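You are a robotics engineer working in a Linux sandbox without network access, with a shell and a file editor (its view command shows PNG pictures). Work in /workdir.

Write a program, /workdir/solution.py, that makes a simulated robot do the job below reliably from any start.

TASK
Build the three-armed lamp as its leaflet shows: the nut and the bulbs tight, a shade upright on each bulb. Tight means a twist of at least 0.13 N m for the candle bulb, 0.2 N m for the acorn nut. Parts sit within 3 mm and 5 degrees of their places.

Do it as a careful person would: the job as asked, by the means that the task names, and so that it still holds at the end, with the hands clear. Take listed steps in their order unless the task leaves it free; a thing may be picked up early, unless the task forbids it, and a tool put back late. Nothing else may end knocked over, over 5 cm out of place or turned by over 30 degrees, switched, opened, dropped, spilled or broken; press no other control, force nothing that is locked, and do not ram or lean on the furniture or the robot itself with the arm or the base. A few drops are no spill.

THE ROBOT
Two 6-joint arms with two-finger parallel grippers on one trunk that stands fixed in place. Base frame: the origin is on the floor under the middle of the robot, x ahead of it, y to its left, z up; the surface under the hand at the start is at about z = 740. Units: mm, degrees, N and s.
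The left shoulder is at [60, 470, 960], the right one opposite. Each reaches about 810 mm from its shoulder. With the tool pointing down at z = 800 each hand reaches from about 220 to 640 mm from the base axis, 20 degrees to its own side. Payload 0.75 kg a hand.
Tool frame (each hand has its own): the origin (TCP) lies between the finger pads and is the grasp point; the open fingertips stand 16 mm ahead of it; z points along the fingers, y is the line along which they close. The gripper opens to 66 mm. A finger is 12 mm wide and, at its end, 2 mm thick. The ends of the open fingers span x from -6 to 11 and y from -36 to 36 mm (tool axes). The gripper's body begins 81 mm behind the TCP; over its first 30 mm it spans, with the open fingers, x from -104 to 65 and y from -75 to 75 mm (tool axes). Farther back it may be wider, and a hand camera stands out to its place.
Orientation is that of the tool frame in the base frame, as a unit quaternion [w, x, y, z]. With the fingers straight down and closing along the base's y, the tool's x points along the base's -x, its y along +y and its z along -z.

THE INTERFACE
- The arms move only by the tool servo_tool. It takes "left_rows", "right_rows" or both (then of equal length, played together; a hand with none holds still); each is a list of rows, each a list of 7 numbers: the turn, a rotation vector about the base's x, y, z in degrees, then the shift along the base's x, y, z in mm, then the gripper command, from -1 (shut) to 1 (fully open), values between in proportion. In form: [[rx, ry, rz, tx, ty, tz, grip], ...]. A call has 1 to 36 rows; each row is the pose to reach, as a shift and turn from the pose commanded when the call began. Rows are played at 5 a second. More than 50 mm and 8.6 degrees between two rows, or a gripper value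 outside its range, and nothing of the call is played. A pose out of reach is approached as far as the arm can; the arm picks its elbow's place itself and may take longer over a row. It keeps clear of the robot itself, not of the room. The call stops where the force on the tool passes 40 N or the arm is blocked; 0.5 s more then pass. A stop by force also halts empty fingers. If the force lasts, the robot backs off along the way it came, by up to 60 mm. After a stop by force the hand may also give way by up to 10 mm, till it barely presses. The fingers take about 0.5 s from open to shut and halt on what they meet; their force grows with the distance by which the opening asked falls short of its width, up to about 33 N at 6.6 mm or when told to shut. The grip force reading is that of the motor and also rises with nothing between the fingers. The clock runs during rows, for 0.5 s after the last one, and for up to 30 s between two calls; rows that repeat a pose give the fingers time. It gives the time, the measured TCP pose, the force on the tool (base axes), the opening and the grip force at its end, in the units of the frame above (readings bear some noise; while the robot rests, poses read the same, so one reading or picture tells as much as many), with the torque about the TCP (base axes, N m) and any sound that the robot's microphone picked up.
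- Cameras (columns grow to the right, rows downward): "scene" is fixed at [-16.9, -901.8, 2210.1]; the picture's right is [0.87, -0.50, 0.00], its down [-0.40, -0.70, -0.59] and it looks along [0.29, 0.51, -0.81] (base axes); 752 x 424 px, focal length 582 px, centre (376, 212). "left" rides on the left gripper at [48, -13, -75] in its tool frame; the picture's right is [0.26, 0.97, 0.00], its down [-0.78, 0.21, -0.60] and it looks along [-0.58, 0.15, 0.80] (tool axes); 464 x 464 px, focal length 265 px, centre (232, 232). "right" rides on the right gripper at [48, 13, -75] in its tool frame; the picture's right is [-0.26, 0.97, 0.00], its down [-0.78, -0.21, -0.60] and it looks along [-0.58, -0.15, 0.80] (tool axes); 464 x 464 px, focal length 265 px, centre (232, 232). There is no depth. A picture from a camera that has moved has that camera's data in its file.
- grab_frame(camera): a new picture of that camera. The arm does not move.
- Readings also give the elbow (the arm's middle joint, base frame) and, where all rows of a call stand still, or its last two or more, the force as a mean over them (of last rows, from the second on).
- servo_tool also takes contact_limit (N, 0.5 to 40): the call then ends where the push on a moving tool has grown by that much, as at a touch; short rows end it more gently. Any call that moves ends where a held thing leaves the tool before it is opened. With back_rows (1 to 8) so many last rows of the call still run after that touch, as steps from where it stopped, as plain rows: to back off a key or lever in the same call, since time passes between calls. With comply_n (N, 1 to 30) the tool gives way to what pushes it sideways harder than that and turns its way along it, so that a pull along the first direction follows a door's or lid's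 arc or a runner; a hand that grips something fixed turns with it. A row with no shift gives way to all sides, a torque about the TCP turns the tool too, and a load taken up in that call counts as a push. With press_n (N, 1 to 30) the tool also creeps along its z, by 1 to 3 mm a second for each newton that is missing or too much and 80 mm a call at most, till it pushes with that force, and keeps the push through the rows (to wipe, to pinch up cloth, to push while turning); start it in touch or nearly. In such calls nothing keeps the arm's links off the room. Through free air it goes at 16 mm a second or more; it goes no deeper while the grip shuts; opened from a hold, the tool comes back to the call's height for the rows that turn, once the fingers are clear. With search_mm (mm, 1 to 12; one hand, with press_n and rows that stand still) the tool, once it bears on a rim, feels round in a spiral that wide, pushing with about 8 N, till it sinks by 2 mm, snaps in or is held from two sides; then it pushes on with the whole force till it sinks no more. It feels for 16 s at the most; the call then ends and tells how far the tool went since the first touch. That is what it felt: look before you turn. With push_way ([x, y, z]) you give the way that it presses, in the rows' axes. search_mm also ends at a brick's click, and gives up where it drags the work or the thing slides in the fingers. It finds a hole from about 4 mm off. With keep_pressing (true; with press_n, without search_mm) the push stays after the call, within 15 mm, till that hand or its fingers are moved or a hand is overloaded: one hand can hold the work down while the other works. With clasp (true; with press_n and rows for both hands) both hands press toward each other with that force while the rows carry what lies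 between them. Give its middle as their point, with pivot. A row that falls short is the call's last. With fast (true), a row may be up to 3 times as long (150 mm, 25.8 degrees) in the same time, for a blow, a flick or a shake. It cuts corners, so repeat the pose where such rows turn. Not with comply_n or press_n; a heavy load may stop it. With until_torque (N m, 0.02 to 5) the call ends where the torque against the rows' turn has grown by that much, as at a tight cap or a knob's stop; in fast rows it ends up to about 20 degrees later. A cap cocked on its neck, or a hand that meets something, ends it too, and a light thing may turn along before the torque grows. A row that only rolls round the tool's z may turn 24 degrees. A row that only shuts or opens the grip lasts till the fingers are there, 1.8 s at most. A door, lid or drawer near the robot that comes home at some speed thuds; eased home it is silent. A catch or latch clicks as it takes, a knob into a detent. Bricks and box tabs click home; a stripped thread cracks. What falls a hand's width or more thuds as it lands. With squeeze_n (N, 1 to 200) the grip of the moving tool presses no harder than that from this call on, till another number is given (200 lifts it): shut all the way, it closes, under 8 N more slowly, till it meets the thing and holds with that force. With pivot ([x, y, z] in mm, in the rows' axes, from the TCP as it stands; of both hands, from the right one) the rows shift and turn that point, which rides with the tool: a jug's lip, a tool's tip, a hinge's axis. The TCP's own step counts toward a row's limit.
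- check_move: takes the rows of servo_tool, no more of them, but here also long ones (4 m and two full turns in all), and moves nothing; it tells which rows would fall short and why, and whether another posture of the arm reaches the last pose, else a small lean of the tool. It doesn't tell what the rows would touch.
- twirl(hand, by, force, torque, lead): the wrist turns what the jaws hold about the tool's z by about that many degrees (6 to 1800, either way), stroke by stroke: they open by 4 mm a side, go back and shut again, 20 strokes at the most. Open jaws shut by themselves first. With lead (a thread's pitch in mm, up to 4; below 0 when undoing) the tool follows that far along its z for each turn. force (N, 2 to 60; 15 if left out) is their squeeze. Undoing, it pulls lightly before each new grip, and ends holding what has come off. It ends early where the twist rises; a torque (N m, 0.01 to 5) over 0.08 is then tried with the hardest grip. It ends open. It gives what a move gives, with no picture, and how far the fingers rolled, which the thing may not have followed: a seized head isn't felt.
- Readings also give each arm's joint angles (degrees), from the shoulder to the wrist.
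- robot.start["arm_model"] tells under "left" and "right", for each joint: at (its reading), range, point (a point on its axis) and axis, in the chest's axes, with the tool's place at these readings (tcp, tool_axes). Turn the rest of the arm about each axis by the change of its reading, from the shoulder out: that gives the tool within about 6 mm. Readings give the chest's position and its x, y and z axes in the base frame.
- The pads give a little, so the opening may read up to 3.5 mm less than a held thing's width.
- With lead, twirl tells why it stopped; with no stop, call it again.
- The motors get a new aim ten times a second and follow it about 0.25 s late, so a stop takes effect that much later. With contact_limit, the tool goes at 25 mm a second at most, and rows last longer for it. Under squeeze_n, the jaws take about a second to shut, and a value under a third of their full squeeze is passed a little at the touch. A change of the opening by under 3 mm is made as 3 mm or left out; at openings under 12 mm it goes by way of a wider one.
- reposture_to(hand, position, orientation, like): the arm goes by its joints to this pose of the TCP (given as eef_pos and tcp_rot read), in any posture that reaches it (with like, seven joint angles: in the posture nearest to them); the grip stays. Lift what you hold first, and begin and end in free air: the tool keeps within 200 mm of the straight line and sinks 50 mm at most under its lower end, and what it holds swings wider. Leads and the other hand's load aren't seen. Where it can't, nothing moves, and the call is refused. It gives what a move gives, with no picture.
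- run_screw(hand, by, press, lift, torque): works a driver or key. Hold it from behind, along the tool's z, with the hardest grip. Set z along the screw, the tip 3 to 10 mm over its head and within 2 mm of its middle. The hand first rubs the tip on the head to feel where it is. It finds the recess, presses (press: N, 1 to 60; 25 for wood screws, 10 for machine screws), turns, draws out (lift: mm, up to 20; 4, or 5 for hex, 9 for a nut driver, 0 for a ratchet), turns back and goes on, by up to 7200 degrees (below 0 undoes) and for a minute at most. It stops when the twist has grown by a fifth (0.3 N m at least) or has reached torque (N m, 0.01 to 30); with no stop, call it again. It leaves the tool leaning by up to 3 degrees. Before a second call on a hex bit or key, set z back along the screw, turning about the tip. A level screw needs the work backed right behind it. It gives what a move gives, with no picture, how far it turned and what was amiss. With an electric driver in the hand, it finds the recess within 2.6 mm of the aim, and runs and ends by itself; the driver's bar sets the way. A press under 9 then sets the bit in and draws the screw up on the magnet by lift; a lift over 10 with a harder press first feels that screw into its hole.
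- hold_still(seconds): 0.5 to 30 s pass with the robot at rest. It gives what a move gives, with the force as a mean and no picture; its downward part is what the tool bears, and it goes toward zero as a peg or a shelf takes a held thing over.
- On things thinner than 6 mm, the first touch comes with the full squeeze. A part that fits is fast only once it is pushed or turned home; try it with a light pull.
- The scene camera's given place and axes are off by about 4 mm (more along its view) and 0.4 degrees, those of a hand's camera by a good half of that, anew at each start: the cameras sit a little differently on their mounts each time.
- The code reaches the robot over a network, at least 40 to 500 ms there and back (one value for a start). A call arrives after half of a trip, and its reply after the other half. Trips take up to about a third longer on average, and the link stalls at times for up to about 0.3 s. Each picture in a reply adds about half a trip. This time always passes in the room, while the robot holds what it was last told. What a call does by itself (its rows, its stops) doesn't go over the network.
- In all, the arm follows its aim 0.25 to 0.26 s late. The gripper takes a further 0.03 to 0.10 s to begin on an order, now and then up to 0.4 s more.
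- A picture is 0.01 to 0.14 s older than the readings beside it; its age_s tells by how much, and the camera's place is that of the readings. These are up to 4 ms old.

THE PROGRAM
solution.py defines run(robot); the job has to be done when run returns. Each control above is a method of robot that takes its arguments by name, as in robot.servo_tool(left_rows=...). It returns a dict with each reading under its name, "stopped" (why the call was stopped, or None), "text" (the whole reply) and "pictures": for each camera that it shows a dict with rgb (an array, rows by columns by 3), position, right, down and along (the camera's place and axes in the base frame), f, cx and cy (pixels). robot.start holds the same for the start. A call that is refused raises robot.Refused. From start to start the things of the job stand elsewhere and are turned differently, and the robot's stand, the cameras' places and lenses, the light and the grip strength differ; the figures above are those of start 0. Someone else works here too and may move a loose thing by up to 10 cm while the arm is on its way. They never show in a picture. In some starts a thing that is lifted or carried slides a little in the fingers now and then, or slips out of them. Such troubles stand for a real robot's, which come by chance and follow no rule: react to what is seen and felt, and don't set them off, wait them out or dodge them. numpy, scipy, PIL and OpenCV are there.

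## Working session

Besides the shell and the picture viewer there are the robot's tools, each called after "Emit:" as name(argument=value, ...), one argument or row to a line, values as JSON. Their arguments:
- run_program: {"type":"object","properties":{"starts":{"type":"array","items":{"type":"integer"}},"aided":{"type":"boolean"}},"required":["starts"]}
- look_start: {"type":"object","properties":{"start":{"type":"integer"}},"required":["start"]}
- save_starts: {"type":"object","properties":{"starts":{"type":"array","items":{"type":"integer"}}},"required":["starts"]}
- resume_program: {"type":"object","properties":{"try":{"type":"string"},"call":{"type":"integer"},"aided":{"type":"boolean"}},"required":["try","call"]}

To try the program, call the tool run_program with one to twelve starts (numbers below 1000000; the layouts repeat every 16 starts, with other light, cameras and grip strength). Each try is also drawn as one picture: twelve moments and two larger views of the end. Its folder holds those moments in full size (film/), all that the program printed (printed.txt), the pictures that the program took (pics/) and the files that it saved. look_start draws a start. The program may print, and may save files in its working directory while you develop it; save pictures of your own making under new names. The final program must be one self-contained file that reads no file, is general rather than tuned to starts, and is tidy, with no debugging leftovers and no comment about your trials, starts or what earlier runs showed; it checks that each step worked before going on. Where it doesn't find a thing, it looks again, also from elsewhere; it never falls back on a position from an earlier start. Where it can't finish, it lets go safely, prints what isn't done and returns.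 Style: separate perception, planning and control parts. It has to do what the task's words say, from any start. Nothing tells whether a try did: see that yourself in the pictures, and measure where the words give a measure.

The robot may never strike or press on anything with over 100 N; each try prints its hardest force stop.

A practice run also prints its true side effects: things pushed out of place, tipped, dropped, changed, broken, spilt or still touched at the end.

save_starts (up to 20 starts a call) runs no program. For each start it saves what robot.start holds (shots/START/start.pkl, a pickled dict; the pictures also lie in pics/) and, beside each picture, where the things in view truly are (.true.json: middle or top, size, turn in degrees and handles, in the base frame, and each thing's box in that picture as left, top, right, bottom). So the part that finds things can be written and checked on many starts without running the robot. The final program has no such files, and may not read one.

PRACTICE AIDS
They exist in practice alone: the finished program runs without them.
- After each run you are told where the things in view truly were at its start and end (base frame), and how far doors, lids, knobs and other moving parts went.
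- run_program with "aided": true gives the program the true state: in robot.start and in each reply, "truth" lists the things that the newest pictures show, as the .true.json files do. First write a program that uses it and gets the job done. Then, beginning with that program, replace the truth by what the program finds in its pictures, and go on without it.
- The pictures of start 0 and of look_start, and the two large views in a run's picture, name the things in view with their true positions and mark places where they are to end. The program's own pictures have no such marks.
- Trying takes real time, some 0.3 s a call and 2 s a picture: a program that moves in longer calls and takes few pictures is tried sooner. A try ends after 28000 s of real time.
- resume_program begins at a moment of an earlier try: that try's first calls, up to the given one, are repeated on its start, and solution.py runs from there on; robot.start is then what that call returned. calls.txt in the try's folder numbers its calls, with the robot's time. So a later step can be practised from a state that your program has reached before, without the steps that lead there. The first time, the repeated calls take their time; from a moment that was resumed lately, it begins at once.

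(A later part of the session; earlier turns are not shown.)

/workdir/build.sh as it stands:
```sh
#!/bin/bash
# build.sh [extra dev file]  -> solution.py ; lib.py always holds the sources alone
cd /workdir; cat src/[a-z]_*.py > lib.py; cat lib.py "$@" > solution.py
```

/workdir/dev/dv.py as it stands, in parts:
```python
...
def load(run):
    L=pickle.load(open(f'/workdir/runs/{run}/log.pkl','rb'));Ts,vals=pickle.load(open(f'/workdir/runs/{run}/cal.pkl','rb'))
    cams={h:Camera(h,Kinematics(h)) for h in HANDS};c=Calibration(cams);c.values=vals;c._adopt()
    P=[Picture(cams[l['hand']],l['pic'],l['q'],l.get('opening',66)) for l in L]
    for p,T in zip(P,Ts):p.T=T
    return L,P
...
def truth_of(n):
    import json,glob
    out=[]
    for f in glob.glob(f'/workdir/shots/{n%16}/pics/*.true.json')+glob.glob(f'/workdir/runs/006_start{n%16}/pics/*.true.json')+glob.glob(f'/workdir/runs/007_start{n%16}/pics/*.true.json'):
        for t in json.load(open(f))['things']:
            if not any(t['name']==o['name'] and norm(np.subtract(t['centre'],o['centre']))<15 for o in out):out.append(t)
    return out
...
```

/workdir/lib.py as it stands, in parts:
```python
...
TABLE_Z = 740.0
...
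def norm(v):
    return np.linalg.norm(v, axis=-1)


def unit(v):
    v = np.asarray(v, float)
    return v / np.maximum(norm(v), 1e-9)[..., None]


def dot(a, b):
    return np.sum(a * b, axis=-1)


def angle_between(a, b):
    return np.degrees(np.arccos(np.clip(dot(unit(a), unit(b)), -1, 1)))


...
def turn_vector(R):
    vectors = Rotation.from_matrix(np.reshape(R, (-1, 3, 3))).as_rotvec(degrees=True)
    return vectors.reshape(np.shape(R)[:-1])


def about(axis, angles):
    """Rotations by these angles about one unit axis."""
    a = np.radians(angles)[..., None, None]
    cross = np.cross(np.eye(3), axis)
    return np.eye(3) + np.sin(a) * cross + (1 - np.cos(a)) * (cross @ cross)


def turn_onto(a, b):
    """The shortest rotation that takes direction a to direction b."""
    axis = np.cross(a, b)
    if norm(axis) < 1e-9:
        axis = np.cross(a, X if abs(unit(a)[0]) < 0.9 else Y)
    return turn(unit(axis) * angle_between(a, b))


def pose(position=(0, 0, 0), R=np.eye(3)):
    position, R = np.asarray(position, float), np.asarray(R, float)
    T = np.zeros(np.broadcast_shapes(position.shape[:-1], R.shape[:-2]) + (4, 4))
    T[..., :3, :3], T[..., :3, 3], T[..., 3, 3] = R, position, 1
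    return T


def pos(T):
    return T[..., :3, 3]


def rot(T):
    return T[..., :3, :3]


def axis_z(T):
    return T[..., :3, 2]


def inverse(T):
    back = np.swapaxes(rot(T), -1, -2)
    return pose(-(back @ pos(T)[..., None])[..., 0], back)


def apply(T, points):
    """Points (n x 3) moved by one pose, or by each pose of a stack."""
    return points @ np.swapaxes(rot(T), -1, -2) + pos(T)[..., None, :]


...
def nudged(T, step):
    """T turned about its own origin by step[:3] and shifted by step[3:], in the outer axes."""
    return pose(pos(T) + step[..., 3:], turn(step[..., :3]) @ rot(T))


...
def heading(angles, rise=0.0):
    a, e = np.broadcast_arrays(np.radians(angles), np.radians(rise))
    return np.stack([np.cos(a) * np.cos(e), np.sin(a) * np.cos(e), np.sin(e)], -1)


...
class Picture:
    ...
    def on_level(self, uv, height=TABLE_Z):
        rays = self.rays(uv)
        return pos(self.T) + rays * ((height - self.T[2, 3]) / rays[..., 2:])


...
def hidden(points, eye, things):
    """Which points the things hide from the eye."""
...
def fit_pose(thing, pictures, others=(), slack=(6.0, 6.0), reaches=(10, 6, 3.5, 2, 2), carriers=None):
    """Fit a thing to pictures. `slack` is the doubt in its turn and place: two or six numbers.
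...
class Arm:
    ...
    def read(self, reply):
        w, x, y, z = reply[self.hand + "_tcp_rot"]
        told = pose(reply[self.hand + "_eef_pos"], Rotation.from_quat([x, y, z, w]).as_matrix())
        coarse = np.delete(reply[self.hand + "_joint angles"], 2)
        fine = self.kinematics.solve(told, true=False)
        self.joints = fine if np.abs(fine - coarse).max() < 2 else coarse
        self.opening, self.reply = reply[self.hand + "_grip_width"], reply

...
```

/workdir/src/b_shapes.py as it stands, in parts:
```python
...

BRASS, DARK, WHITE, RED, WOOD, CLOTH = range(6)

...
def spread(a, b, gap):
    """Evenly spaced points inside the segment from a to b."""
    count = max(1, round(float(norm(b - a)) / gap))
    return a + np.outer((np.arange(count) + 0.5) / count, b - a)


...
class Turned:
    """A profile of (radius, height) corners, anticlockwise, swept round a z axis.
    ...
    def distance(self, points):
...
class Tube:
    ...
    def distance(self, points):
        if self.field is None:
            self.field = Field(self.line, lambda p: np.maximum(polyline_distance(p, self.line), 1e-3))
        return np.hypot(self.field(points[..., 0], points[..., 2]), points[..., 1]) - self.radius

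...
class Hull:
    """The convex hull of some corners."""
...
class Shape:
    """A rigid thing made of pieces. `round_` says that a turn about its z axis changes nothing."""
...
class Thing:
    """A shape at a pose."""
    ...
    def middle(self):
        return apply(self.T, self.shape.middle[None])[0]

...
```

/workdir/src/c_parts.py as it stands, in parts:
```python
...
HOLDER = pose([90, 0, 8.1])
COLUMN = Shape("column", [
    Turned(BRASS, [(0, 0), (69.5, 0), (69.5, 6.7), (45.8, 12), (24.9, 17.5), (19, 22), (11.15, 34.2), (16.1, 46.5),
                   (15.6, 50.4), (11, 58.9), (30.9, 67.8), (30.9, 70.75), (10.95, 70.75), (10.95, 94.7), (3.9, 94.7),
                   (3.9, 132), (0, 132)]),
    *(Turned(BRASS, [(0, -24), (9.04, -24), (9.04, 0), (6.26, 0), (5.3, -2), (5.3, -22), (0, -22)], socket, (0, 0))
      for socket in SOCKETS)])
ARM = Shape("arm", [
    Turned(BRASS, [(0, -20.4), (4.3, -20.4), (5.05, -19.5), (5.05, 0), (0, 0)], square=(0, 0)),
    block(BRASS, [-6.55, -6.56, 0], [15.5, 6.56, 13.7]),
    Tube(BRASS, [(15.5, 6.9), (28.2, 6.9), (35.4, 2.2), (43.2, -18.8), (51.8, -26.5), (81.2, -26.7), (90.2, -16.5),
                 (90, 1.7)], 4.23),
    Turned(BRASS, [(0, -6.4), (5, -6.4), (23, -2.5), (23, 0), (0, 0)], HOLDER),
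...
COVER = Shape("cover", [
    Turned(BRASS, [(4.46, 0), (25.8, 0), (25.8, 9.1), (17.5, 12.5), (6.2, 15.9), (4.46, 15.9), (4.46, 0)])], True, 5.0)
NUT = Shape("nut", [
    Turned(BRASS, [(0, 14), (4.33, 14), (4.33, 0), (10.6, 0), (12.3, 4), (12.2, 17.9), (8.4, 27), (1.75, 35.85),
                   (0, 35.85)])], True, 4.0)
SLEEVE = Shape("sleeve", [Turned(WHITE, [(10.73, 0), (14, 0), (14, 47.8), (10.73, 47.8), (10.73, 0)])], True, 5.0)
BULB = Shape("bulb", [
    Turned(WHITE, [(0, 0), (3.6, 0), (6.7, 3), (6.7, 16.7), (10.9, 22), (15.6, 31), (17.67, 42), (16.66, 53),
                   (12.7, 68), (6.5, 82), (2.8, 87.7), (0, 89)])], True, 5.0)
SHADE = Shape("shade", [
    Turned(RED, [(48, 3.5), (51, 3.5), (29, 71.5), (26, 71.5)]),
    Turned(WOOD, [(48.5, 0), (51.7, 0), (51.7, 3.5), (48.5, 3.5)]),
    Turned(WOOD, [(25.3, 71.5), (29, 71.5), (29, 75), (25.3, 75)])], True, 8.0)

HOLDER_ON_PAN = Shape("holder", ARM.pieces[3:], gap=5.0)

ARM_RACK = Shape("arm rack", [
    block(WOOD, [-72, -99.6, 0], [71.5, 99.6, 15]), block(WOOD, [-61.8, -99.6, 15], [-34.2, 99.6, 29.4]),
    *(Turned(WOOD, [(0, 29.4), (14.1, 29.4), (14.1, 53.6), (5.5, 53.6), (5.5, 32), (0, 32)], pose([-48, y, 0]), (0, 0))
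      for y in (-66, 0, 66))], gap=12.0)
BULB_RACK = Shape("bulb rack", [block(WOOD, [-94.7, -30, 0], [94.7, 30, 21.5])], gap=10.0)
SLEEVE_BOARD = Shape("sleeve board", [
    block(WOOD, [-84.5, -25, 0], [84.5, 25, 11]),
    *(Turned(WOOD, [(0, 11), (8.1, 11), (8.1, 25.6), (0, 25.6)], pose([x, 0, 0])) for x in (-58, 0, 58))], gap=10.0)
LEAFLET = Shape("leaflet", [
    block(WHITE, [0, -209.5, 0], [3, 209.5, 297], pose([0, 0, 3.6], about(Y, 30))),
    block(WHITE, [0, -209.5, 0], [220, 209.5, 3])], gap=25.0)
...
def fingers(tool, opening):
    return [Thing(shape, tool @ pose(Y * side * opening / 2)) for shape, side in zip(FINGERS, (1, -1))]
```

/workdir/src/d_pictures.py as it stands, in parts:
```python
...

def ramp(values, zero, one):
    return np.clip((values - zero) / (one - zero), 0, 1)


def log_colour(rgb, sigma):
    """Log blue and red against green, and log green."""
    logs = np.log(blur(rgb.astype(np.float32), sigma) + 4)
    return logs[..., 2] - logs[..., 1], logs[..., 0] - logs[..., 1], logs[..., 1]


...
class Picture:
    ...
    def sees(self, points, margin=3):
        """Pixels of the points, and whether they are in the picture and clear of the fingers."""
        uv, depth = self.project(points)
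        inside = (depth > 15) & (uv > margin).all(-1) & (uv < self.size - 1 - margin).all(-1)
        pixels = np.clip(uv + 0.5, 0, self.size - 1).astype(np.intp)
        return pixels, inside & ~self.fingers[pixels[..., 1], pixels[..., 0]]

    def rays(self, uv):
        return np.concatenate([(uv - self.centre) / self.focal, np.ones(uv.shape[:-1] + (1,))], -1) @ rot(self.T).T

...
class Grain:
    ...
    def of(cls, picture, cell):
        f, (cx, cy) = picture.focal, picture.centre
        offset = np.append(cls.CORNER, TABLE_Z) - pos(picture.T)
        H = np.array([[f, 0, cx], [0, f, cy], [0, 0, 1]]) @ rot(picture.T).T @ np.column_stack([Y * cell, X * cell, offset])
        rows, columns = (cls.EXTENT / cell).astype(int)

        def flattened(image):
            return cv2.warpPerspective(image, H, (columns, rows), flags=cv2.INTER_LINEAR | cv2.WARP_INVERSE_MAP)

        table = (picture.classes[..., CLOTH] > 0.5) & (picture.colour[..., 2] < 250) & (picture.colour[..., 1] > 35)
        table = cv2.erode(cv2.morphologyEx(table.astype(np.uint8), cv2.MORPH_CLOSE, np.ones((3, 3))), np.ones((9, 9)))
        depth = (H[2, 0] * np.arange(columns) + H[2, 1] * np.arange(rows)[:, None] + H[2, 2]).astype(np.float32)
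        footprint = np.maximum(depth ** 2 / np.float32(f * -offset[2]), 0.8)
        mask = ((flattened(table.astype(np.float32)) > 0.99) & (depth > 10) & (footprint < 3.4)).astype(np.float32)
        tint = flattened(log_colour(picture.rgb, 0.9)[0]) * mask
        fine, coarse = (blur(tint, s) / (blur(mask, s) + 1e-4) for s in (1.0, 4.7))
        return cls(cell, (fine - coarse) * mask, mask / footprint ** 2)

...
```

View /workdir/v/a.png

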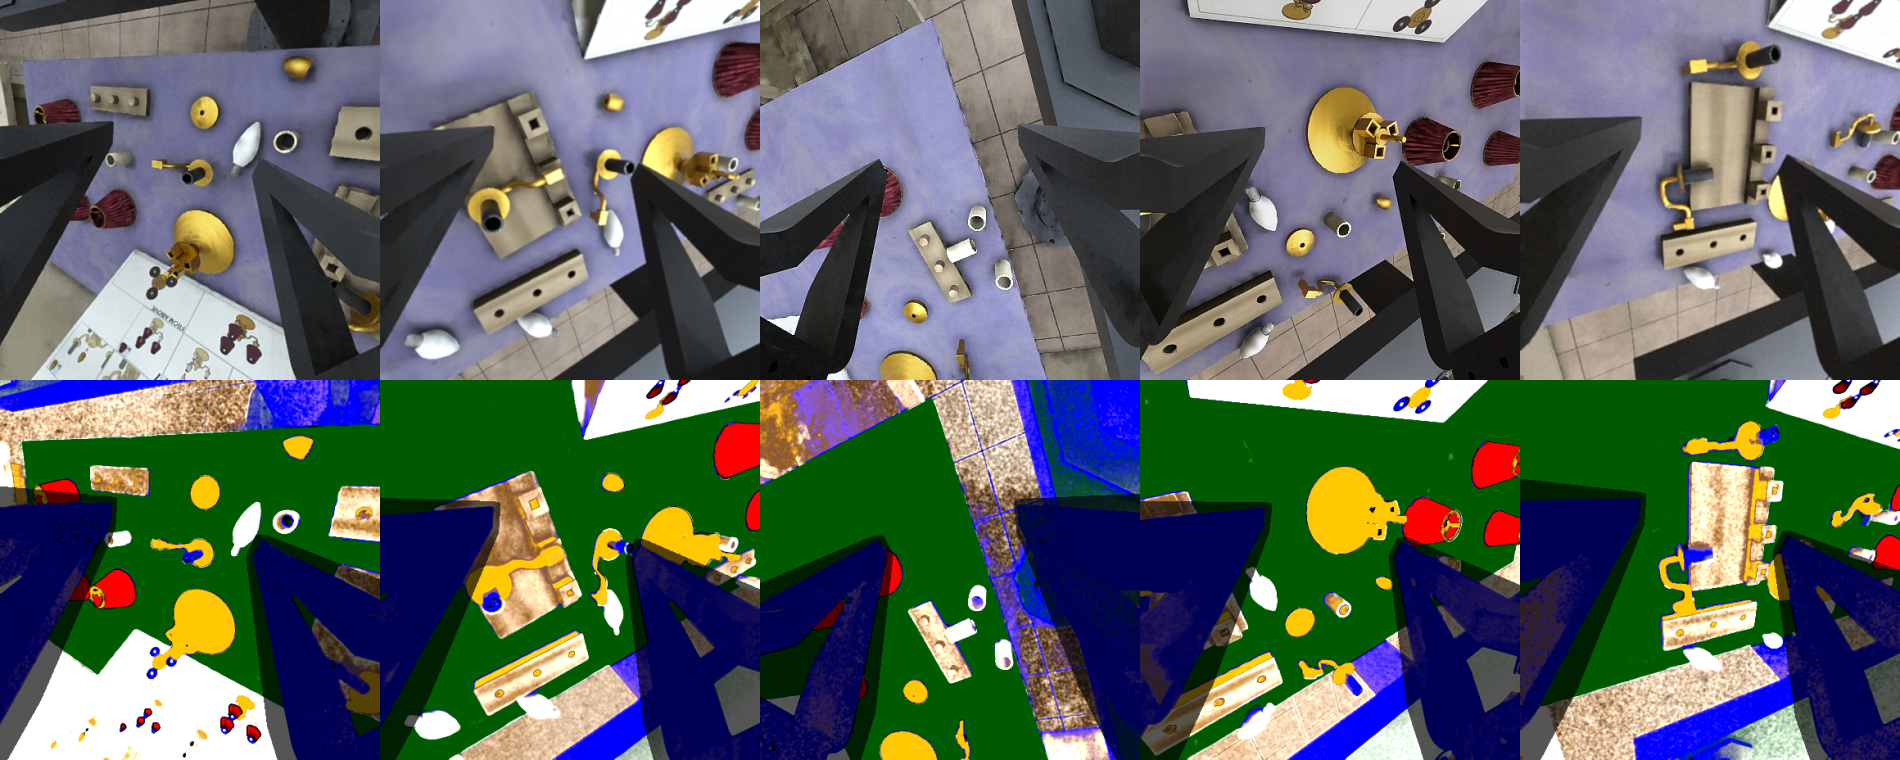

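```bash
cd /workdir; cat > src/f_finding.py <<'E'


# ======================================================================================
# Perception: finding things anywhere on the table
# ======================================================================================

def sphere_directions(count):
    k = np.arange(count) + 0.5
    return heading(k * 137.5078, np.degrees(np.arcsin(1 - 2 * k / count)))


ANY_AXIS = np.array([np.eye(3)] + [turn_onto(Z, d) for d in sphere_directions(140)])
STANDING = {COLUMN: 120, ARM_RACK: 360, BULB_RACK: 180, SLEEVE_BOARD: 180, LEAFLET: 360}


class Votes:
    """For each cell of the space over the table, how far the pictures agree on each material."""

    CELL = 4.0
    LOW = np.array([160.0, -700.0, TABLE_Z + 2])
    COUNTS = np.array([180, 360, 46])

    def __init__(self, pictures):
        rows, columns, levels = self.COUNTS
        sums = np.zeros((2, levels, rows, columns, 4), np.float32)
        for picture in pictures:
            layers = np.dstack([picture.classes, np.ones(picture.fingers.shape, np.float32)]) * ~picture.fingers[..., None]
            layers = np.ascontiguousarray(layers[..., :4]), np.ascontiguousarray(layers[..., -4:])
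            for level in range(levels):
                H, depth = picture.plan_view(self.LOW + Z * level * self.CELL, self.CELL, (rows, columns))
                weight = (depth > 30) * (300 / np.maximum(depth, 250)) ** 2
                for total, layer in zip(sums, layers):
                    total[level] += flattened(layer, H, (rows, columns)) * weight[..., None]
        self.seen = sums[1, ..., -1].transpose(1, 2, 0)
        shares = np.concatenate([sums[0], sums[1, ..., 7 - len(COLOURS):-1]], -1).transpose(3, 1, 2, 0)
        shares /= self.seen + 0.2
        self.cloth = shares[CLOTH, :, :, 0].copy()
        self.values = np.ascontiguousarray(np.maximum(shares[:CLOTH] - 1.5 * shares[CLOTH], -0.4))

    def centres(self, cells):
        return self.LOW + cells * self.CELL

    def at(self, points, materials):
        cells = np.clip((points - self.LOW) / self.CELL + 0.5, 0, self.COUNTS - 1).astype(np.intp)
        return self.values[materials, cells[..., 0], cells[..., 1], cells[..., 2]]

    def table(self):
        """The table top's outline, as a slab."""
        cloth = ndimage.binary_opening(self.cloth > 0.55, iterations=3)
        labels = ndimage.label(cloth)[0]
        cells = np.argwhere(labels == np.bincount(labels[cloth]).argmax())
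        outline = cv2.boxPoints(cv2.minAreaRect((self.LOW[:2] + cells * self.CELL).astype(np.float32)))
        return Hull(CLOTH, [(x, y, z) for x, y in outline for z in (0, 2000)])

    def erase(self, thing):
        """Take the votes away that a known thing accounts for."""
        corners = apply(thing.T, thing.shape.points)
        low, high = (np.clip((c - self.LOW) / self.CELL, 0, self.COUNTS).astype(int)
                     for c in (corners.min(0) - 12, corners.max(0) + 16))
        cells = np.moveaxis(np.mgrid[low[0]:high[0], low[1]:high[1], low[2]:high[2]], 0, -1)
        gaps = thing.distance(self.centres(cells), 20)
        region = self.values[:, low[0]:high[0], low[1]:high[1], low[2]:high[2]]
        region[:, gaps < -1] = -0.4
        for material in np.unique(thing.shape.materials):
            region[material][gaps < 4] = np.minimum(region[material][gaps < 4], 0)

    def scorer(self, shape, count):
        """A function that rates poses of the shape: its material inside its skin, and none just outside."""
        rays = shape.points[:, None] + shape.normals[:, None] * np.arange(4, 60, 3)[:, None]
        exposed = np.nonzero(shape.distance(rays).min(1) > 1)[0]
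        picked = exposed[np.linspace(0, len(exposed) - 1, min(count, len(exposed))).astype(int)]
        points, normals, materials = shape.points[picked], shape.normals[picked], shape.materials[picked]
        skin = np.vstack([points - normals * 1.5, points + normals * (5 + shape.radius / 15)]).astype(np.float32)

        def rate(poses):
            placed = apply(poses.astype(np.float32), skin)
            inside, outside = np.split(self.at(placed, np.tile(materials, 2)), 2, -1)
            heights, beyond = np.split(placed[..., 2] - TABLE_Z, 2, -1)
            inside = np.where(heights < -2, -0.4, inside)
            return inside.mean(-1) - 0.5 * (np.maximum(outside, 0) * (beyond > 0)).mean(-1)
        return lambda poses: np.concatenate([rate(poses[k:k + 8000]) for k in range(0, len(poses), 8000)])

    def guesses(self, shape, table, count):
        """The best few poses for a shape, well apart."""
        standing = shape in STANDING
        core = {LEAFLET: [12, 0, 23], COLUMN: [0, 0, 8], ARM_RACK: [0, 0, 8], HOLDER_ON_PAN: [0, 0, 26]}.get(shape)
        core = shape.middle * [0, 0, 1] if core is None else np.array(core, float)
        material = DARK if shape is HOLDER_ON_PAN else shape.materials[0]
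        level = int(core[2] / self.CELL)
        stride = 2 if shape.radius < 50 else 3
        cells = np.argwhere(self.values[material, ::stride, ::stride, ::1 if standing else 2] > 0.25)
        cells = cells[cells[:, 2] == level] * [stride, stride, 1] if standing else cells * [stride, stride, 2]
        cells = cells[table.distance(self.centres(cells)) < 12]
        if not len(cells):
            return []
        turns = about(Z, np.arange(0, STANDING[shape], 7.5)) if standing else ANY_AXIS
        if shape is LEAFLET:
            turns = about(Z, np.arange(-24, 25, 3))
        seeds = self.centres(cells[np.argsort(-self.values[material][tuple(cells.T)])[:3000]])
        if standing:
            seeds[:, 2] = TABLE_Z + core[2]
        poses = pose(seeds[:, None] - turns @ core, turns).reshape(-1, 4, 4)
        scores = self.scorer(shape, 60 if standing else 30)(poses)
        rate, found = self.scorer(shape, 250), []
        poses = poses[np.argsort(-scores)[:20000]]
        poses = poses[np.argsort(-rate(poses[:3000]))] if len(poses) <= 3000 else np.concatenate(
            [poses[:3000][np.argsort(-rate(poses[:3000]))], poses[3000:]])
        while len(poses) and len(found) < count:
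            found.append(climb(poses[0], shape, rate, standing))
            near = norm(apply(poses, core[None])[:, 0] - apply(poses[0], core[None])) < max(14, 0.35 * shape.radius)
            alike = norm(turn_vector(rot(poses[near]) @ rot(poses[0]).T)) < 60 if standing else \
                np.ones(near.sum(), bool) if shape is SLEEVE else angle_between(axis_z(poses[near]), axis_z(poses[0])) < 50
            poses = np.delete(poses, np.nonzero(near)[0][alike], 0)
        return sorted(found, key=lambda pair: -pair[1])


def climb(T, shape, rate, standing):
    """Improve a pose by ever smaller random steps; returns it with its score."""
    random = np.random.default_rng(0)
    free = np.array([0, 0, 1, 1, 1, 0]) * 0.6 if standing else np.ones(6)
    centred = T @ pose(shape.middle)
    for size in (1.0, 0.7, 0.5, 0.3):
        steps = random.normal(size=(120, 6)) * [9, 9, 9, 4, 4, 4] * free * size
        steps[0] = 0
        scores = rate(nudged(centred, steps) @ pose(-shape.middle))
        centred = nudged(centred, steps[np.argsort(-scores)[:6]].mean(0))
    T = centred @ pose(-shape.middle)
    return T, float(rate(T[None])[0])


def best_views(thing, pictures, count=6):
    """The pictures that show a thing largest, from different sides."""
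    points = apply(thing.T, thing.shape.points[:40])
    sights = np.array([thing.middle - pos(picture.T) for picture in pictures])
    worth = np.array([picture.sees(points)[1].mean() for picture in pictures]) * (150 / np.maximum(norm(sights), 100)) ** 1.5
    chosen = []
    while len(chosen) < count and worth.max() > 0.03:
        chosen.append(worth.argmax())
        worth = worth * ramp(angle_between(sights, sights[chosen[-1]]), -15, 45)
        worth[chosen] = 0
    return [pictures[k] for k in chosen]


def colour_match(thing, pictures, others=()):
    """The share of a thing's visible surface that has its material's colour in the pictures."""
    total = count = 0.0
    points, normals = apply(thing.T, thing.shape.points[:150]), thing.shape.normals[:150] @ rot(thing.T).T
    for picture in pictures:
        pixels, seen = picture.sees(points)
        seen &= dot(unit(pos(picture.T) - points), normals) > 0.35
        seen[seen] = ~hidden(points[seen], pos(picture.T), [thing, *others])
        total += picture.classes[pixels[seen, 1], pixels[seen, 0], thing.shape.materials[:150][seen]].sum()
        count += seen.sum()
    return total / max(count, 8)


def verify(shape, T, pictures, others):
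    """Fit a guess to the pictures; returns the thing and how well it suits them."""
    thing = Thing(shape, T)
    views = best_views(thing, pictures)
    slack = (0.3, 0.3, 8, 8, 8, 0.6) if shape in STANDING else (12, 6)
    fit = fit_pose(thing, views, others, slack, reaches=(9, 6, 4, 3, 2, 2))
    thing = Thing(shape, fit.T)
    return thing, fit.share * np.sqrt(colour_match(thing, views, others)) * ramp(fit.counts.sum(), 10, 50)


def overlap(a, b):
    """The share of a's surface that lies in or on b."""
    return float((b.distance(apply(a.T, a.shape.points), 5) < 1).mean())


def find(shape, count, votes, table, pictures, known):
    """Up to `count` things of a shape, other than the known ones."""
    if shape is ARM:
        rate, guesses = votes.scorer(ARM, 250), []
        for T, score in votes.guesses(HOLDER_ON_PAN, table, 4 + 3 * count):
            poses = T @ pose(R=about(Z, np.arange(0, 360, 8))) @ inverse(HOLDER)
            guesses.append(climb(poses[rate(poses).argmax()], ARM, rate, False))
    else:
        guesses = votes.guesses(shape, table, 3 + 3 * count)
    found = []
    for T, score in sorted(guesses, key=lambda pair: -pair[1]):
        sure = [thing for thing, quality in found if quality > 0.6]
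        if score > 0.05 and len(sure) < count and all(overlap(Thing(shape, T), thing) < 0.2 for thing in sure):
            found.append(verify(shape, T, pictures, known + sure))
    things = []
    for thing, quality in sorted(found, key=lambda pair: -pair[1]):
        if quality > 0.33 and len(things) < count and all(overlap(thing, other) < 0.3 for other in known + things):
            thing.quality = quality
            things.append(thing)
            votes.erase(thing)
    return things
E
python - <<'E'
s=open('src/c_parts.py').read()
s=s.replace('HOLDER_ON_PAN = Shape("holder", ARM.pieces[3:], gap=5.0)','HOLDER_ON_PAN = Shape("holder", [Turned(piece.material, piece.profile) for piece in ARM.pieces[3:]], True, 5.0)')
open('src/c_parts.py','w').write(s)
s=open('src/b_shapes.py').read()
s=s.replace("BRASS, DARK, WHITE, RED, WOOD, CLOTH = range(6)","BRASS, DARK, WHITE, RED, WOOD, CLOTH = COLOURS = range(6)")
open('src/b_shapes.py','w').write(s)
s=open('src/d_pictures.py').read()
s=s.replace('''def ramp(values''','''def flattened(image, H, shape):
    return cv2.warpPerspective(image, H, shape[::-1], flags=cv2.INTER_LINEAR | cv2.WARP_INVERSE_MAP)


def ramp(values''')
s=s.replace('''    def rays(self, uv):''','''    def plan_view(self, corner, cell, shape):
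        """The map from the cells of a level grid (rows along x) to pixels, and the cells' depths."""
        lens = np.array([[self.focal, 0, self.centre[0]], [0, self.focal, self.centre[1]], [0, 0, 1]])
        H = lens @ rot(self.T).T @ np.column_stack([Y * cell, X * cell, corner - pos(self.T)])
        return H, (H[2, 0] * np.arange(shape[1]) + H[2, 1] * np.arange(shape[0])[:, None] + H[2, 2]).astype(np.float32)

    def rays(self, uv):''')
a=s.index("        f, (cx, cy) = picture.focal");b=s.index("        fine, coarse =")
s=s[:a]+'''        shape = tuple((cls.EXTENT / cell).astype(int))
        H, depth = picture.plan_view(np.append(cls.CORNER, TABLE_Z), cell, shape)
        table = (picture.classes[..., CLOTH] > 0.5) & (picture.colour[..., 2] < 250) & (picture.colour[..., 1] > 35)
        table = cv2.erode(cv2.morphologyEx(table.astype(np.uint8), cv2.MORPH_CLOSE, np.ones((3, 3))), np.ones((9, 9)))
        footprint = np.maximum(depth ** 2 / np.float32(picture.focal * (picture.T[2, 3] - TABLE_Z)), 0.8)
        mask = ((flattened(table.astype(np.float32), H, shape) > 0.99) & (depth > 10) & (footprint < 3.4)).astype(np.float32)
        tint = flattened(log_colour(picture.rgb, 0.9)[0], H, shape) * mask
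'''+s[b:]
open('src/d_pictures.py','w').write(s)
E
./build.sh; cat > dev/det.py <<'E'
from dev.dv import *
NAMES={'column':'lamp column','arm':'lamp arm','cover':'column cover','nut':'acorn nut','sleeve':'candle sleeve','bulb':'candle bulb','shade':'small red shade'}
ORDER=[(LEAFLET,1),(COLUMN,1),(SHADE,3),(ARM_RACK,1),(BULB_RACK,1),(SLEEVE_BOARD,1),(ARM,3),(COVER,1),(BULB,3),(SLEEVE,3),(NUT,1)]
SH={s.name:s for s,_ in ORDER}
def things_of(r):return [Thing(SH[n],T) for n,T in pickle.load(open(f'/workdir/runs/{r}/things.pkl','rb'))]
if __name__=='__main__':
  for r in sys.argv[1:]:
    L,P=load(r);t=time.time();V=Votes(P);table=V.table();t1=time.time()-t;known=[];tr=truth_of(int(r.split('start')[1]));out=[];A=[];B=[]
    for sh,n in ORDER:
        f=find(sh,n,V,table,P,known);known+=f;s=sh.name+':'
        for th in f:
            c=[x['centre'] for x in tr if x['name']==NAMES.get(sh.name,sh.name)];d=min([norm(np.array(x)-th.middle) for x in c],default=-1)
            s+=f' {th.quality:.2f}'+(f'/{d:.0f}!' if d>12 else '')
            if 0<=d<12:A.append(th.middle);B.append(min(c,key=lambda x:norm(np.array(x)-th.middle)))
        out.append(s+(' MISSING' if len(f)<n else ''))
    E=np.array(A)-B
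    print(r[9:],f'{t1:.0f}/{time.time()-t:.0f}s',' '.join(out),'| err',E.mean(0).round(1),E.std(0).round(1),flush=True)
    pickle.dump([(k.shape.name,k.T) for k in known],open(f'runs/{r}/things.pkl','wb'))
E
export OMP_NUM_THREADS=1 OPENBLAS_NUM_THREADS=1; python -m dev.det 006_start{0,1,2,3,5,6} > /tmp/a 2>&1 & python -m dev.det 006_start{7,8,9,10,11,12} >/tmp/b 2>&1; wait; cat /tmp/a /tmp/b
```

```text
0 3/15s leaflet: 0.61 column: 0.75 shade: MISSING arm rack: 0.75 bulb rack: 0.93 sleeve board: 0.91 arm: 0.74 0.74 0.71 cover: 0.95 bulb: 0.63 0.59 MISSING sleeve: 0.42/169! 0.39/249! 0.37/244! nut: 0.55 | err [-7.   3.7  0.3] [1.7 2.3 0.9]
1 3/15s leaflet: 0.57 column: 0.84 shade: MISSING arm rack: 0.69 bulb rack: 0.89 sleeve board: 0.90 arm: 0.70 0.65 MISSING cover: 0.93 bulb: 0.81 0.80 0.42/510! sleeve: MISSING nut: 0.79 | err [3.1 0.1 0.4] [0.7 0.9 0.7]
2 3/17s leaflet: 0.74 column: 0.85 shade: MISSING arm rack: 0.59 bulb rack: 0.87 sleeve board: 0.92 arm: 0.70 MISSING cover: 0.89 bulb: 0.82 MISSING sleeve: MISSING nut: 0.49 | err [-0.6 -1.9 -0.1] [1.6 3.8 0.6]
3 2/14s leaflet: MISSING column: 0.88 shade: MISSING arm rack: 0.80 bulb rack: 0.93 sleeve board: 0.90 arm: 0.75 0.65 0.65 cover: 0.92 bulb: 0.91 0.80 0.79 sleeve: 0.89 0.38/411! 0.34/507! nut: 0.72/393! | err [-3.8 -6.5  0.2] [2.  1.1 0.5]
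5 3/14s leaflet: 0.64 column: 0.82 shade: MISSING arm rack: 0.68 bulb rack: 0.93 sleeve board: 0.84 arm: 0.78 0.75 0.72 cover: 0.82 bulb: 0.81 0.77 0.73 sleeve: 0.46/215! MISSING nut: 0.74/195! | err [-2.7  0.1  0.3] [0.6 0.3 0.6]
6 2/15s leaflet: 0.67 column: 0.92 shade: MISSING arm rack: 0.75 bulb rack: 0.94 sleeve board: 0.91 arm: 0.77 0.76 0.74 cover: 0.97 bulb: 0.89 0.80 0.44/478! sleeve: 0.51/364! 0.34/347! MISSING nut: 0.70 | err [ 2.4 -7.8  0.3] [2.9 2.  0.9]
7 3/15s leaflet: 0.63 column: 0.83 shade: MISSING arm rack: 0.79 bulb rack: 0.92 sleeve board: 0.73 arm: 0.68 0.68 MISSING cover: 0.77 bulb: 0.86 0.81 0.39/423! sleeve: MISSING nut: MISSING | err [-0.7  3.1 -0.1] [0.6 0.8 0.7]
8 3/16s leaflet: 0.76 column: 0.82 shade: MISSING arm rack: 0.58 bulb rack: 0.83 sleeve board: 0.89 arm: 0.70 0.67 0.65 cover: 0.92 bulb: 0.84 MISSING sleeve: MISSING nut: 0.53 | err [ 1.2 -2.9  0.9] [0.9 2.5 2.1]
9 3/16s leaflet: 0.68 column: 0.84 shade: MISSING arm rack: 0.68 bulb rack: 0.82 sleeve board: 0.91 arm: 0.71 0.69 MISSING cover: 0.92 bulb: 0.83 MISSING sleeve: MISSING nut: 0.51 | err [ 1.2 -2.3 -0.6] [1.6 3.1 1.2]
10 3/15s leaflet: MISSING column: 0.85 shade: MISSING arm rack: 0.79 bulb rack: 0.91 sleeve board: 0.87 arm: 0.63 0.61 MISSING cover: 0.88 bulb: 0.79 0.78 0.74 sleeve: 0.48/159! 0.34/234! MISSING nut: 0.68 | err [-2.1 -5.5  0.1] [2.8 1.5 0.7]
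11 2/14s leaflet: 0.69 column: 0.83 shade: MISSING arm rack: 0.69 bulb rack: 0.82 sleeve board: 0.84 arm: 0.73 0.65 0.61 cover: 0.92 bulb: 0.80 0.50 MISSING sleeve: MISSING nut: 0.45 | err [ 3.5 -3.8  1.2] [0.6 2.1 2.7]
12 2/17s leaflet: 0.74 column: 0.79 shade: MISSING arm rack: 0.57 bulb rack: 0.84 sleeve board: 0.89 arm: 0.73 0.68 MISSING cover: 0.88 bulb: 0.83 MISSING sleeve: MISSING nut: 0.73 | err [-2.2 -1.6  0.2] [0.4 0.8 0.7]
```

```bash
cd /workdir; python - <<'E'
s=open('src/f_finding.py').read()
a=s.index("STANDING =");b=s.index("    def erase(self, thing):")
s=s[:a]+'''STANDING = {COLUMN: 120, ARM_RACK: 360, BULB_RACK: 180, SLEEVE_BOARD: 180, LEAFLET: 360}
CORES = {COLUMN: 8.0, ARM_RACK: 8.0, HOLDER_ON_PAN: 26.0}
CELL = 4.0
GRID_CORNER = np.array([160.0, -720.0, TABLE_Z + 2])
GRID_COUNTS = np.array([180, 370, 46])


def cell_centres(cells):
    return GRID_CORNER + cells * CELL


def cells_of(points):
    return np.moveaxis(np.clip((points - GRID_CORNER) / CELL + 0.5, 0, GRID_COUNTS - 1).astype(np.intp), -1, 0)


def gathered(picture, layers, level):
    """Layers of a picture spread over one level of the grid, counting less from afar."""
    shape = tuple(GRID_COUNTS[:2])
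    H, depth = picture.plan_view(cell_centres(Z * level), CELL, shape)
    return flattened(layers, H, shape) * ((depth > 30) * (300 / np.maximum(depth, 250)) ** 2)[..., None]


class Backdrop:
    """The table top's outline and the leaflet that stands on it."""

    def __init__(self, pictures):
        sums = sum(gathered(p, np.dstack([p.classes[..., CLOTH] * ~p.fingers, ~p.fingers]), 0) for p in pictures)
        cloth = sums[..., 0] / (sums[..., 1] + 0.1)
        plain = ndimage.binary_opening(cloth > 0.55, iterations=3)
        labels = ndimage.label(plain)[0]
        cells = np.argwhere(labels == np.bincount(labels[plain]).argmax())
        outline = cv2.boxPoints(cv2.minAreaRect((GRID_CORNER[:2] + cells * CELL).astype(np.float32)))
        self.table = Hull(CLOTH, [(x, y, z) for x, y in outline for z in (0, 2000)])
        self.leaflet = self._find_leaflet(np.minimum(cloth, 0.4), pictures)

    @staticmethod
    def _find_leaflet(cloth, pictures):
        def border(margin):
            corners = np.array([[60, 210 + margin, 0], [-margin, 210 + margin, 0]])
            corners = np.vstack([corners, corners[::-1] * [1, -1, 1]])
            return np.vstack([spread(a, b, 12) for a, b in zip(corners, corners[1:])])

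        places = np.stack(np.meshgrid(np.arange(540, 860, 6), np.arange(-260, 260, 8), TABLE_Z), -1).reshape(-1, 1, 3)
        poses = pose(places, about(Z, np.arange(-24, 25, 2))).reshape(-1, 4, 4).astype(np.float32)
        inside, outside = (cloth[tuple(cells_of(apply(poses, border(margin)))[:2])].mean(1) for margin in (-7, 7))
        guess = Thing(LEAFLET, poses[(outside - inside).argmax()].astype(float))
        return verify(LEAFLET, guess.T, pictures, [])[0]

    def plain(self, picture):
        """The pixels that would show the bare table if nothing but the leaflet stood on it."""
        uv = np.moveaxis(np.mgrid[1.5:picture.size[1]:4, 1.5:picture.size[0]:4][::-1], 0, -1)
        ground = picture.on_level(uv)
        plain = (picture.rays(uv)[..., 2] < -0.1) & (self.table.distance(ground) < -4)
        back = inverse(self.leaflet.T)
        eye, ground = apply(back, pos(picture.T)[None])[0], apply(back, ground)
        plain &= (ground[..., 0] < -4) | (np.abs(ground[..., 1]) > 216)
        facing = heading(180, 30)
        share = dot(eye, facing) / (dot(eye - ground, facing) + 1e-9)
        hit = eye + (ground - eye) * share[..., None]
        plain &= (share < 0) | (share > 1) | (np.abs(hit[..., 1]) > 216) | (hit[..., 2] > 270)
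        return cv2.resize(plain.astype(np.uint8), tuple(picture.size), interpolation=cv2.INTER_NEAREST) > 0


class Votes:
    """For each cell of the space over the table, how far the pictures agree on each material."""

    def __init__(self, pictures, backdrop):
        self.table = backdrop.table
        sums = np.zeros((2, GRID_COUNTS[2], *GRID_COUNTS[:2], 4), np.float32)
        for picture in pictures:
            usable = backdrop.plain(picture) & ~picture.fingers
            layers = np.dstack([picture.classes, usable]) * usable[..., None]
            for total, four in zip(sums, (layers[..., :4].copy(), layers[..., -4:].copy())):
                for level in range(GRID_COUNTS[2]):
                    total[level] += gathered(picture, four, level)
        shares = np.concatenate([sums[0], sums[1, ..., 7 - len(COLOURS):-1]], -1) / (sums[1, ..., -1:] + 0.4)
        shares = shares.transpose(3, 1, 2, 0)
        self.values = np.ascontiguousarray(np.maximum(shares[:CLOTH] - 1.5 * shares[CLOTH], -0.4))

'''+s[b:]
s=s.replace('''        low, high = (np.clip((c - self.LOW) / self.CELL, 0, self.COUNTS).astype(int)
                     for c in (corners.min(0) - 12, corners.max(0) + 16))''','''        low, high = cells_of(corners.min(0) - 12), cells_of(corners.max(0) + 16)''')
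s=s.replace("self.centres(","cell_centres(").replace("self.at(placed, np.tile(materials, 2))","self.values[(np.tile(materials, 2), *cells_of(placed))]")
a=s.index("    def guesses(self");b=s.index("def climb(")
s=s[:a]+'''    def guesses(self, shape, count):
        """The best few poses for a shape, well apart, with their scores."""
        standing, core = shape in STANDING, Z * CORES.get(shape, shape.middle[2])
        values = self.values[DARK if shape is HOLDER_ON_PAN else np.bincount(shape.materials).argmax()]
        stride = 2 if shape.radius < 50 else 3
        cells = np.argwhere(values[::stride, ::stride, ::1 if standing else 2] > 0.15) * [stride, stride, 2 - standing]
        cells = cells[(self.table.distance(cell_centres(cells)) < 12) & ((cells[:, 2] == core[2] // CELL) | (not standing))]
        seeds = cell_centres(cells[np.argsort(-values[tuple(cells.T)])[:3000]])
        if not len(seeds):
            return []
        if standing:
            seeds[:, 2] = TABLE_Z + core[2]
        turns = about(Z, np.arange(0, STANDING[shape], 7.5)) if standing else ANY_AXIS
        poses = pose(seeds[:, None] - turns @ core, turns).reshape(-1, 4, 4)
        poses = poses[np.argsort(-self.scorer(shape, 60 if standing else 30)(poses))[:15000]]
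        rate, found = self.scorer(shape, 200), []
        poses = poses[np.argsort(-rate(poses))]
        while len(poses) and len(found) < count:
            found.append(climb(poses[0], shape, rate, standing))
            near = norm(apply(poses, core[None])[:, 0] - apply(poses[0], core[None])) < max(16, 0.45 * shape.radius)
            alike = angle_between(poses[:, :3, 0 if standing else 2], poses[0, :3, 0 if standing else 2]) < 55
            poses = poses[~(near & alike)]
        return found


'''+s[b:]
s=s.replace("def find(shape, count, votes, table, pictures, known):","def find(shape, count, votes, pictures, known):").replace("votes.guesses(HOLDER_ON_PAN, table, 4 + 3 * count)","votes.guesses(HOLDER_ON_PAN, 6 + 5 * count)").replace("votes.guesses(shape, table, 3 + 3 * count)","votes.guesses(shape, 4 + 5 * count)")
open('src/f_finding.py','w').write(s)
s=open('dev/det.py').read()
s=s.replace("V=Votes(P);table=V.table();t1=time.time()-t;known=[];","BD=Backdrop(P);V=Votes(P,BD);t1=time.time()-t;known=[BD.leaflet];").replace("for sh,n in ORDER:","for sh,n in ORDER[1:]:").replace("V,table,P","V,P").replace("' '.join(out),","pos(BD.leaflet.T).round(),' '.join(out),").replace(",'| err',E.mean(0).round(1),E.std(0).round(1)","").replace("s=sh.name+':'","s=sh.name[:3]+':'")
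open('dev/det.py','w').write(s)
E
./build.sh; cat > par.sh <<'E'
#!/bin/bash
# par.sh module : run a dev module on the 12 survey runs in two processes
export OMP_NUM_THREADS=1 OPENBLAS_NUM_THREADS=1; python -m dev.$1 006_start{0,1,2,3,5,6} > /tmp/a 2>&1 & python -m dev.$1 006_start{7,8,9,10,11,12} >/tmp/b 2>&1; wait; cat /tmp/a /tmp/b
E
chmod +x par.sh; ./par.sh det
```

```text
0 4/18s [715. -33. 741.] col: 0.77 sha: 0.51 0.51 0.49 arm: 0.75 bul: 0.93 sle: 0.90 arm: 0.74 0.73 0.71 cov: 0.95 bul: 0.88 0.86 MISSING sle: 0.69 0.43/122! MISSING nut: 0.76
1 4/17s [721. -47. 740.] col: 0.85 sha: 0.52 0.51 0.48 arm: 0.69 bul: 0.89 sle: 0.90 arm: 0.70 0.65 MISSING cov: 0.92 bul: 0.82 0.80 0.78 sle: 0.77 0.71 0.68 nut: 0.81
2 3/18s [649.  13. 741.] col: 0.85 sha: 0.49 0.49 0.49 arm: 0.60 bul: 0.87 sle: 0.92 arm: 0.70 0.41/55! MISSING cov: 0.91 bul: 0.82 0.81 0.79 sle: 0.84 0.79 0.69 nut: 0.48
3 3/14s [754.  59. 741.] col: 0.78 sha: 0.55 0.52 0.51 arm: 0.80 bul: 0.93 sle: 0.90 arm: 0.75 0.65 0.65 cov: 0.93 bul: 0.91 0.81 0.79 sle: 0.87 0.71 MISSING nut: 0.76/389!
5 3/13s [730.  79. 741.] col: 0.70 sha: 0.48 0.46 0.44 arm: 0.68 bul: 0.93 sle: 0.85 arm: 0.78 0.75 0.72 cov: 0.87 bul: 0.80 0.77 0.73 sle: 0.77 0.72 0.66 nut: 0.64/194!
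6 2/14s [747. 109. 740.] col: 0.92 sha: 0.55 0.54/13! 0.53 arm: 0.75 bul: 0.94 sle: 0.91 arm: 0.77 0.76 0.74 cov: 0.96 bul: 0.89 0.88 0.80 sle: 0.88 0.78 MISSING nut: 0.52
7 4/17s [751.   9. 741.] col: 0.83 sha: 0.44 0.44 0.42 arm: 0.79 bul: 0.92 sle: 0.73 arm: 0.69 0.68 0.67 cov: 0.83 bul: 0.85 0.81 0.61 sle: 0.79 0.76 MISSING nut: MISSING
8 3/17s [697. 104. 741.] col: 0.82 sha: 0.49 0.48 0.47 arm: 0.58 bul: 0.82 sle: 0.91 arm: 0.69 0.67 0.66 cov: 0.90 bul: 0.84 0.82 0.75 sle: 0.77 0.72 0.69 nut: 0.70
9 3/15s [681.  27. 741.] col: 0.84 sha: 0.47 0.47 0.46 arm: 0.68 bul: 0.82 sle: 0.91 arm: 0.71 0.69 0.65 cov: 0.94 bul: 0.82 0.79 0.72 sle: 0.81 0.79 0.76 nut: 0.53
10 3/16s [732. 139. 740.] col: 0.70 sha: 0.44/12! 0.44 0.42 arm: 0.79 bul: 0.91 sle: 0.86 arm: 0.63 0.61 0.53 cov: 0.35/257! bul: 0.78 0.77 0.73 sle: 0.84 0.73 0.69 nut: 0.55/96!
11 3/15s [710. 122. 741.] col: 0.83 sha: 0.47 0.46 0.46 arm: 0.69 bul: 0.82 sle: 0.85 arm: 0.73 0.65 0.61 cov: 0.92 bul: 0.82 0.76 0.39 sle: 0.82 0.80 0.70 nut: 0.79
12 3/15s [655.   3. 742.] col: 0.79 sha: 0.44 0.44 0.43 arm: 0.57 bul: 0.84 sle: 0.89 arm: 0.73 0.68 0.68 cov: 0.88 bul: 0.84 0.79 0.77 sle: 0.73 0.72 0.64 nut: 0.73
```

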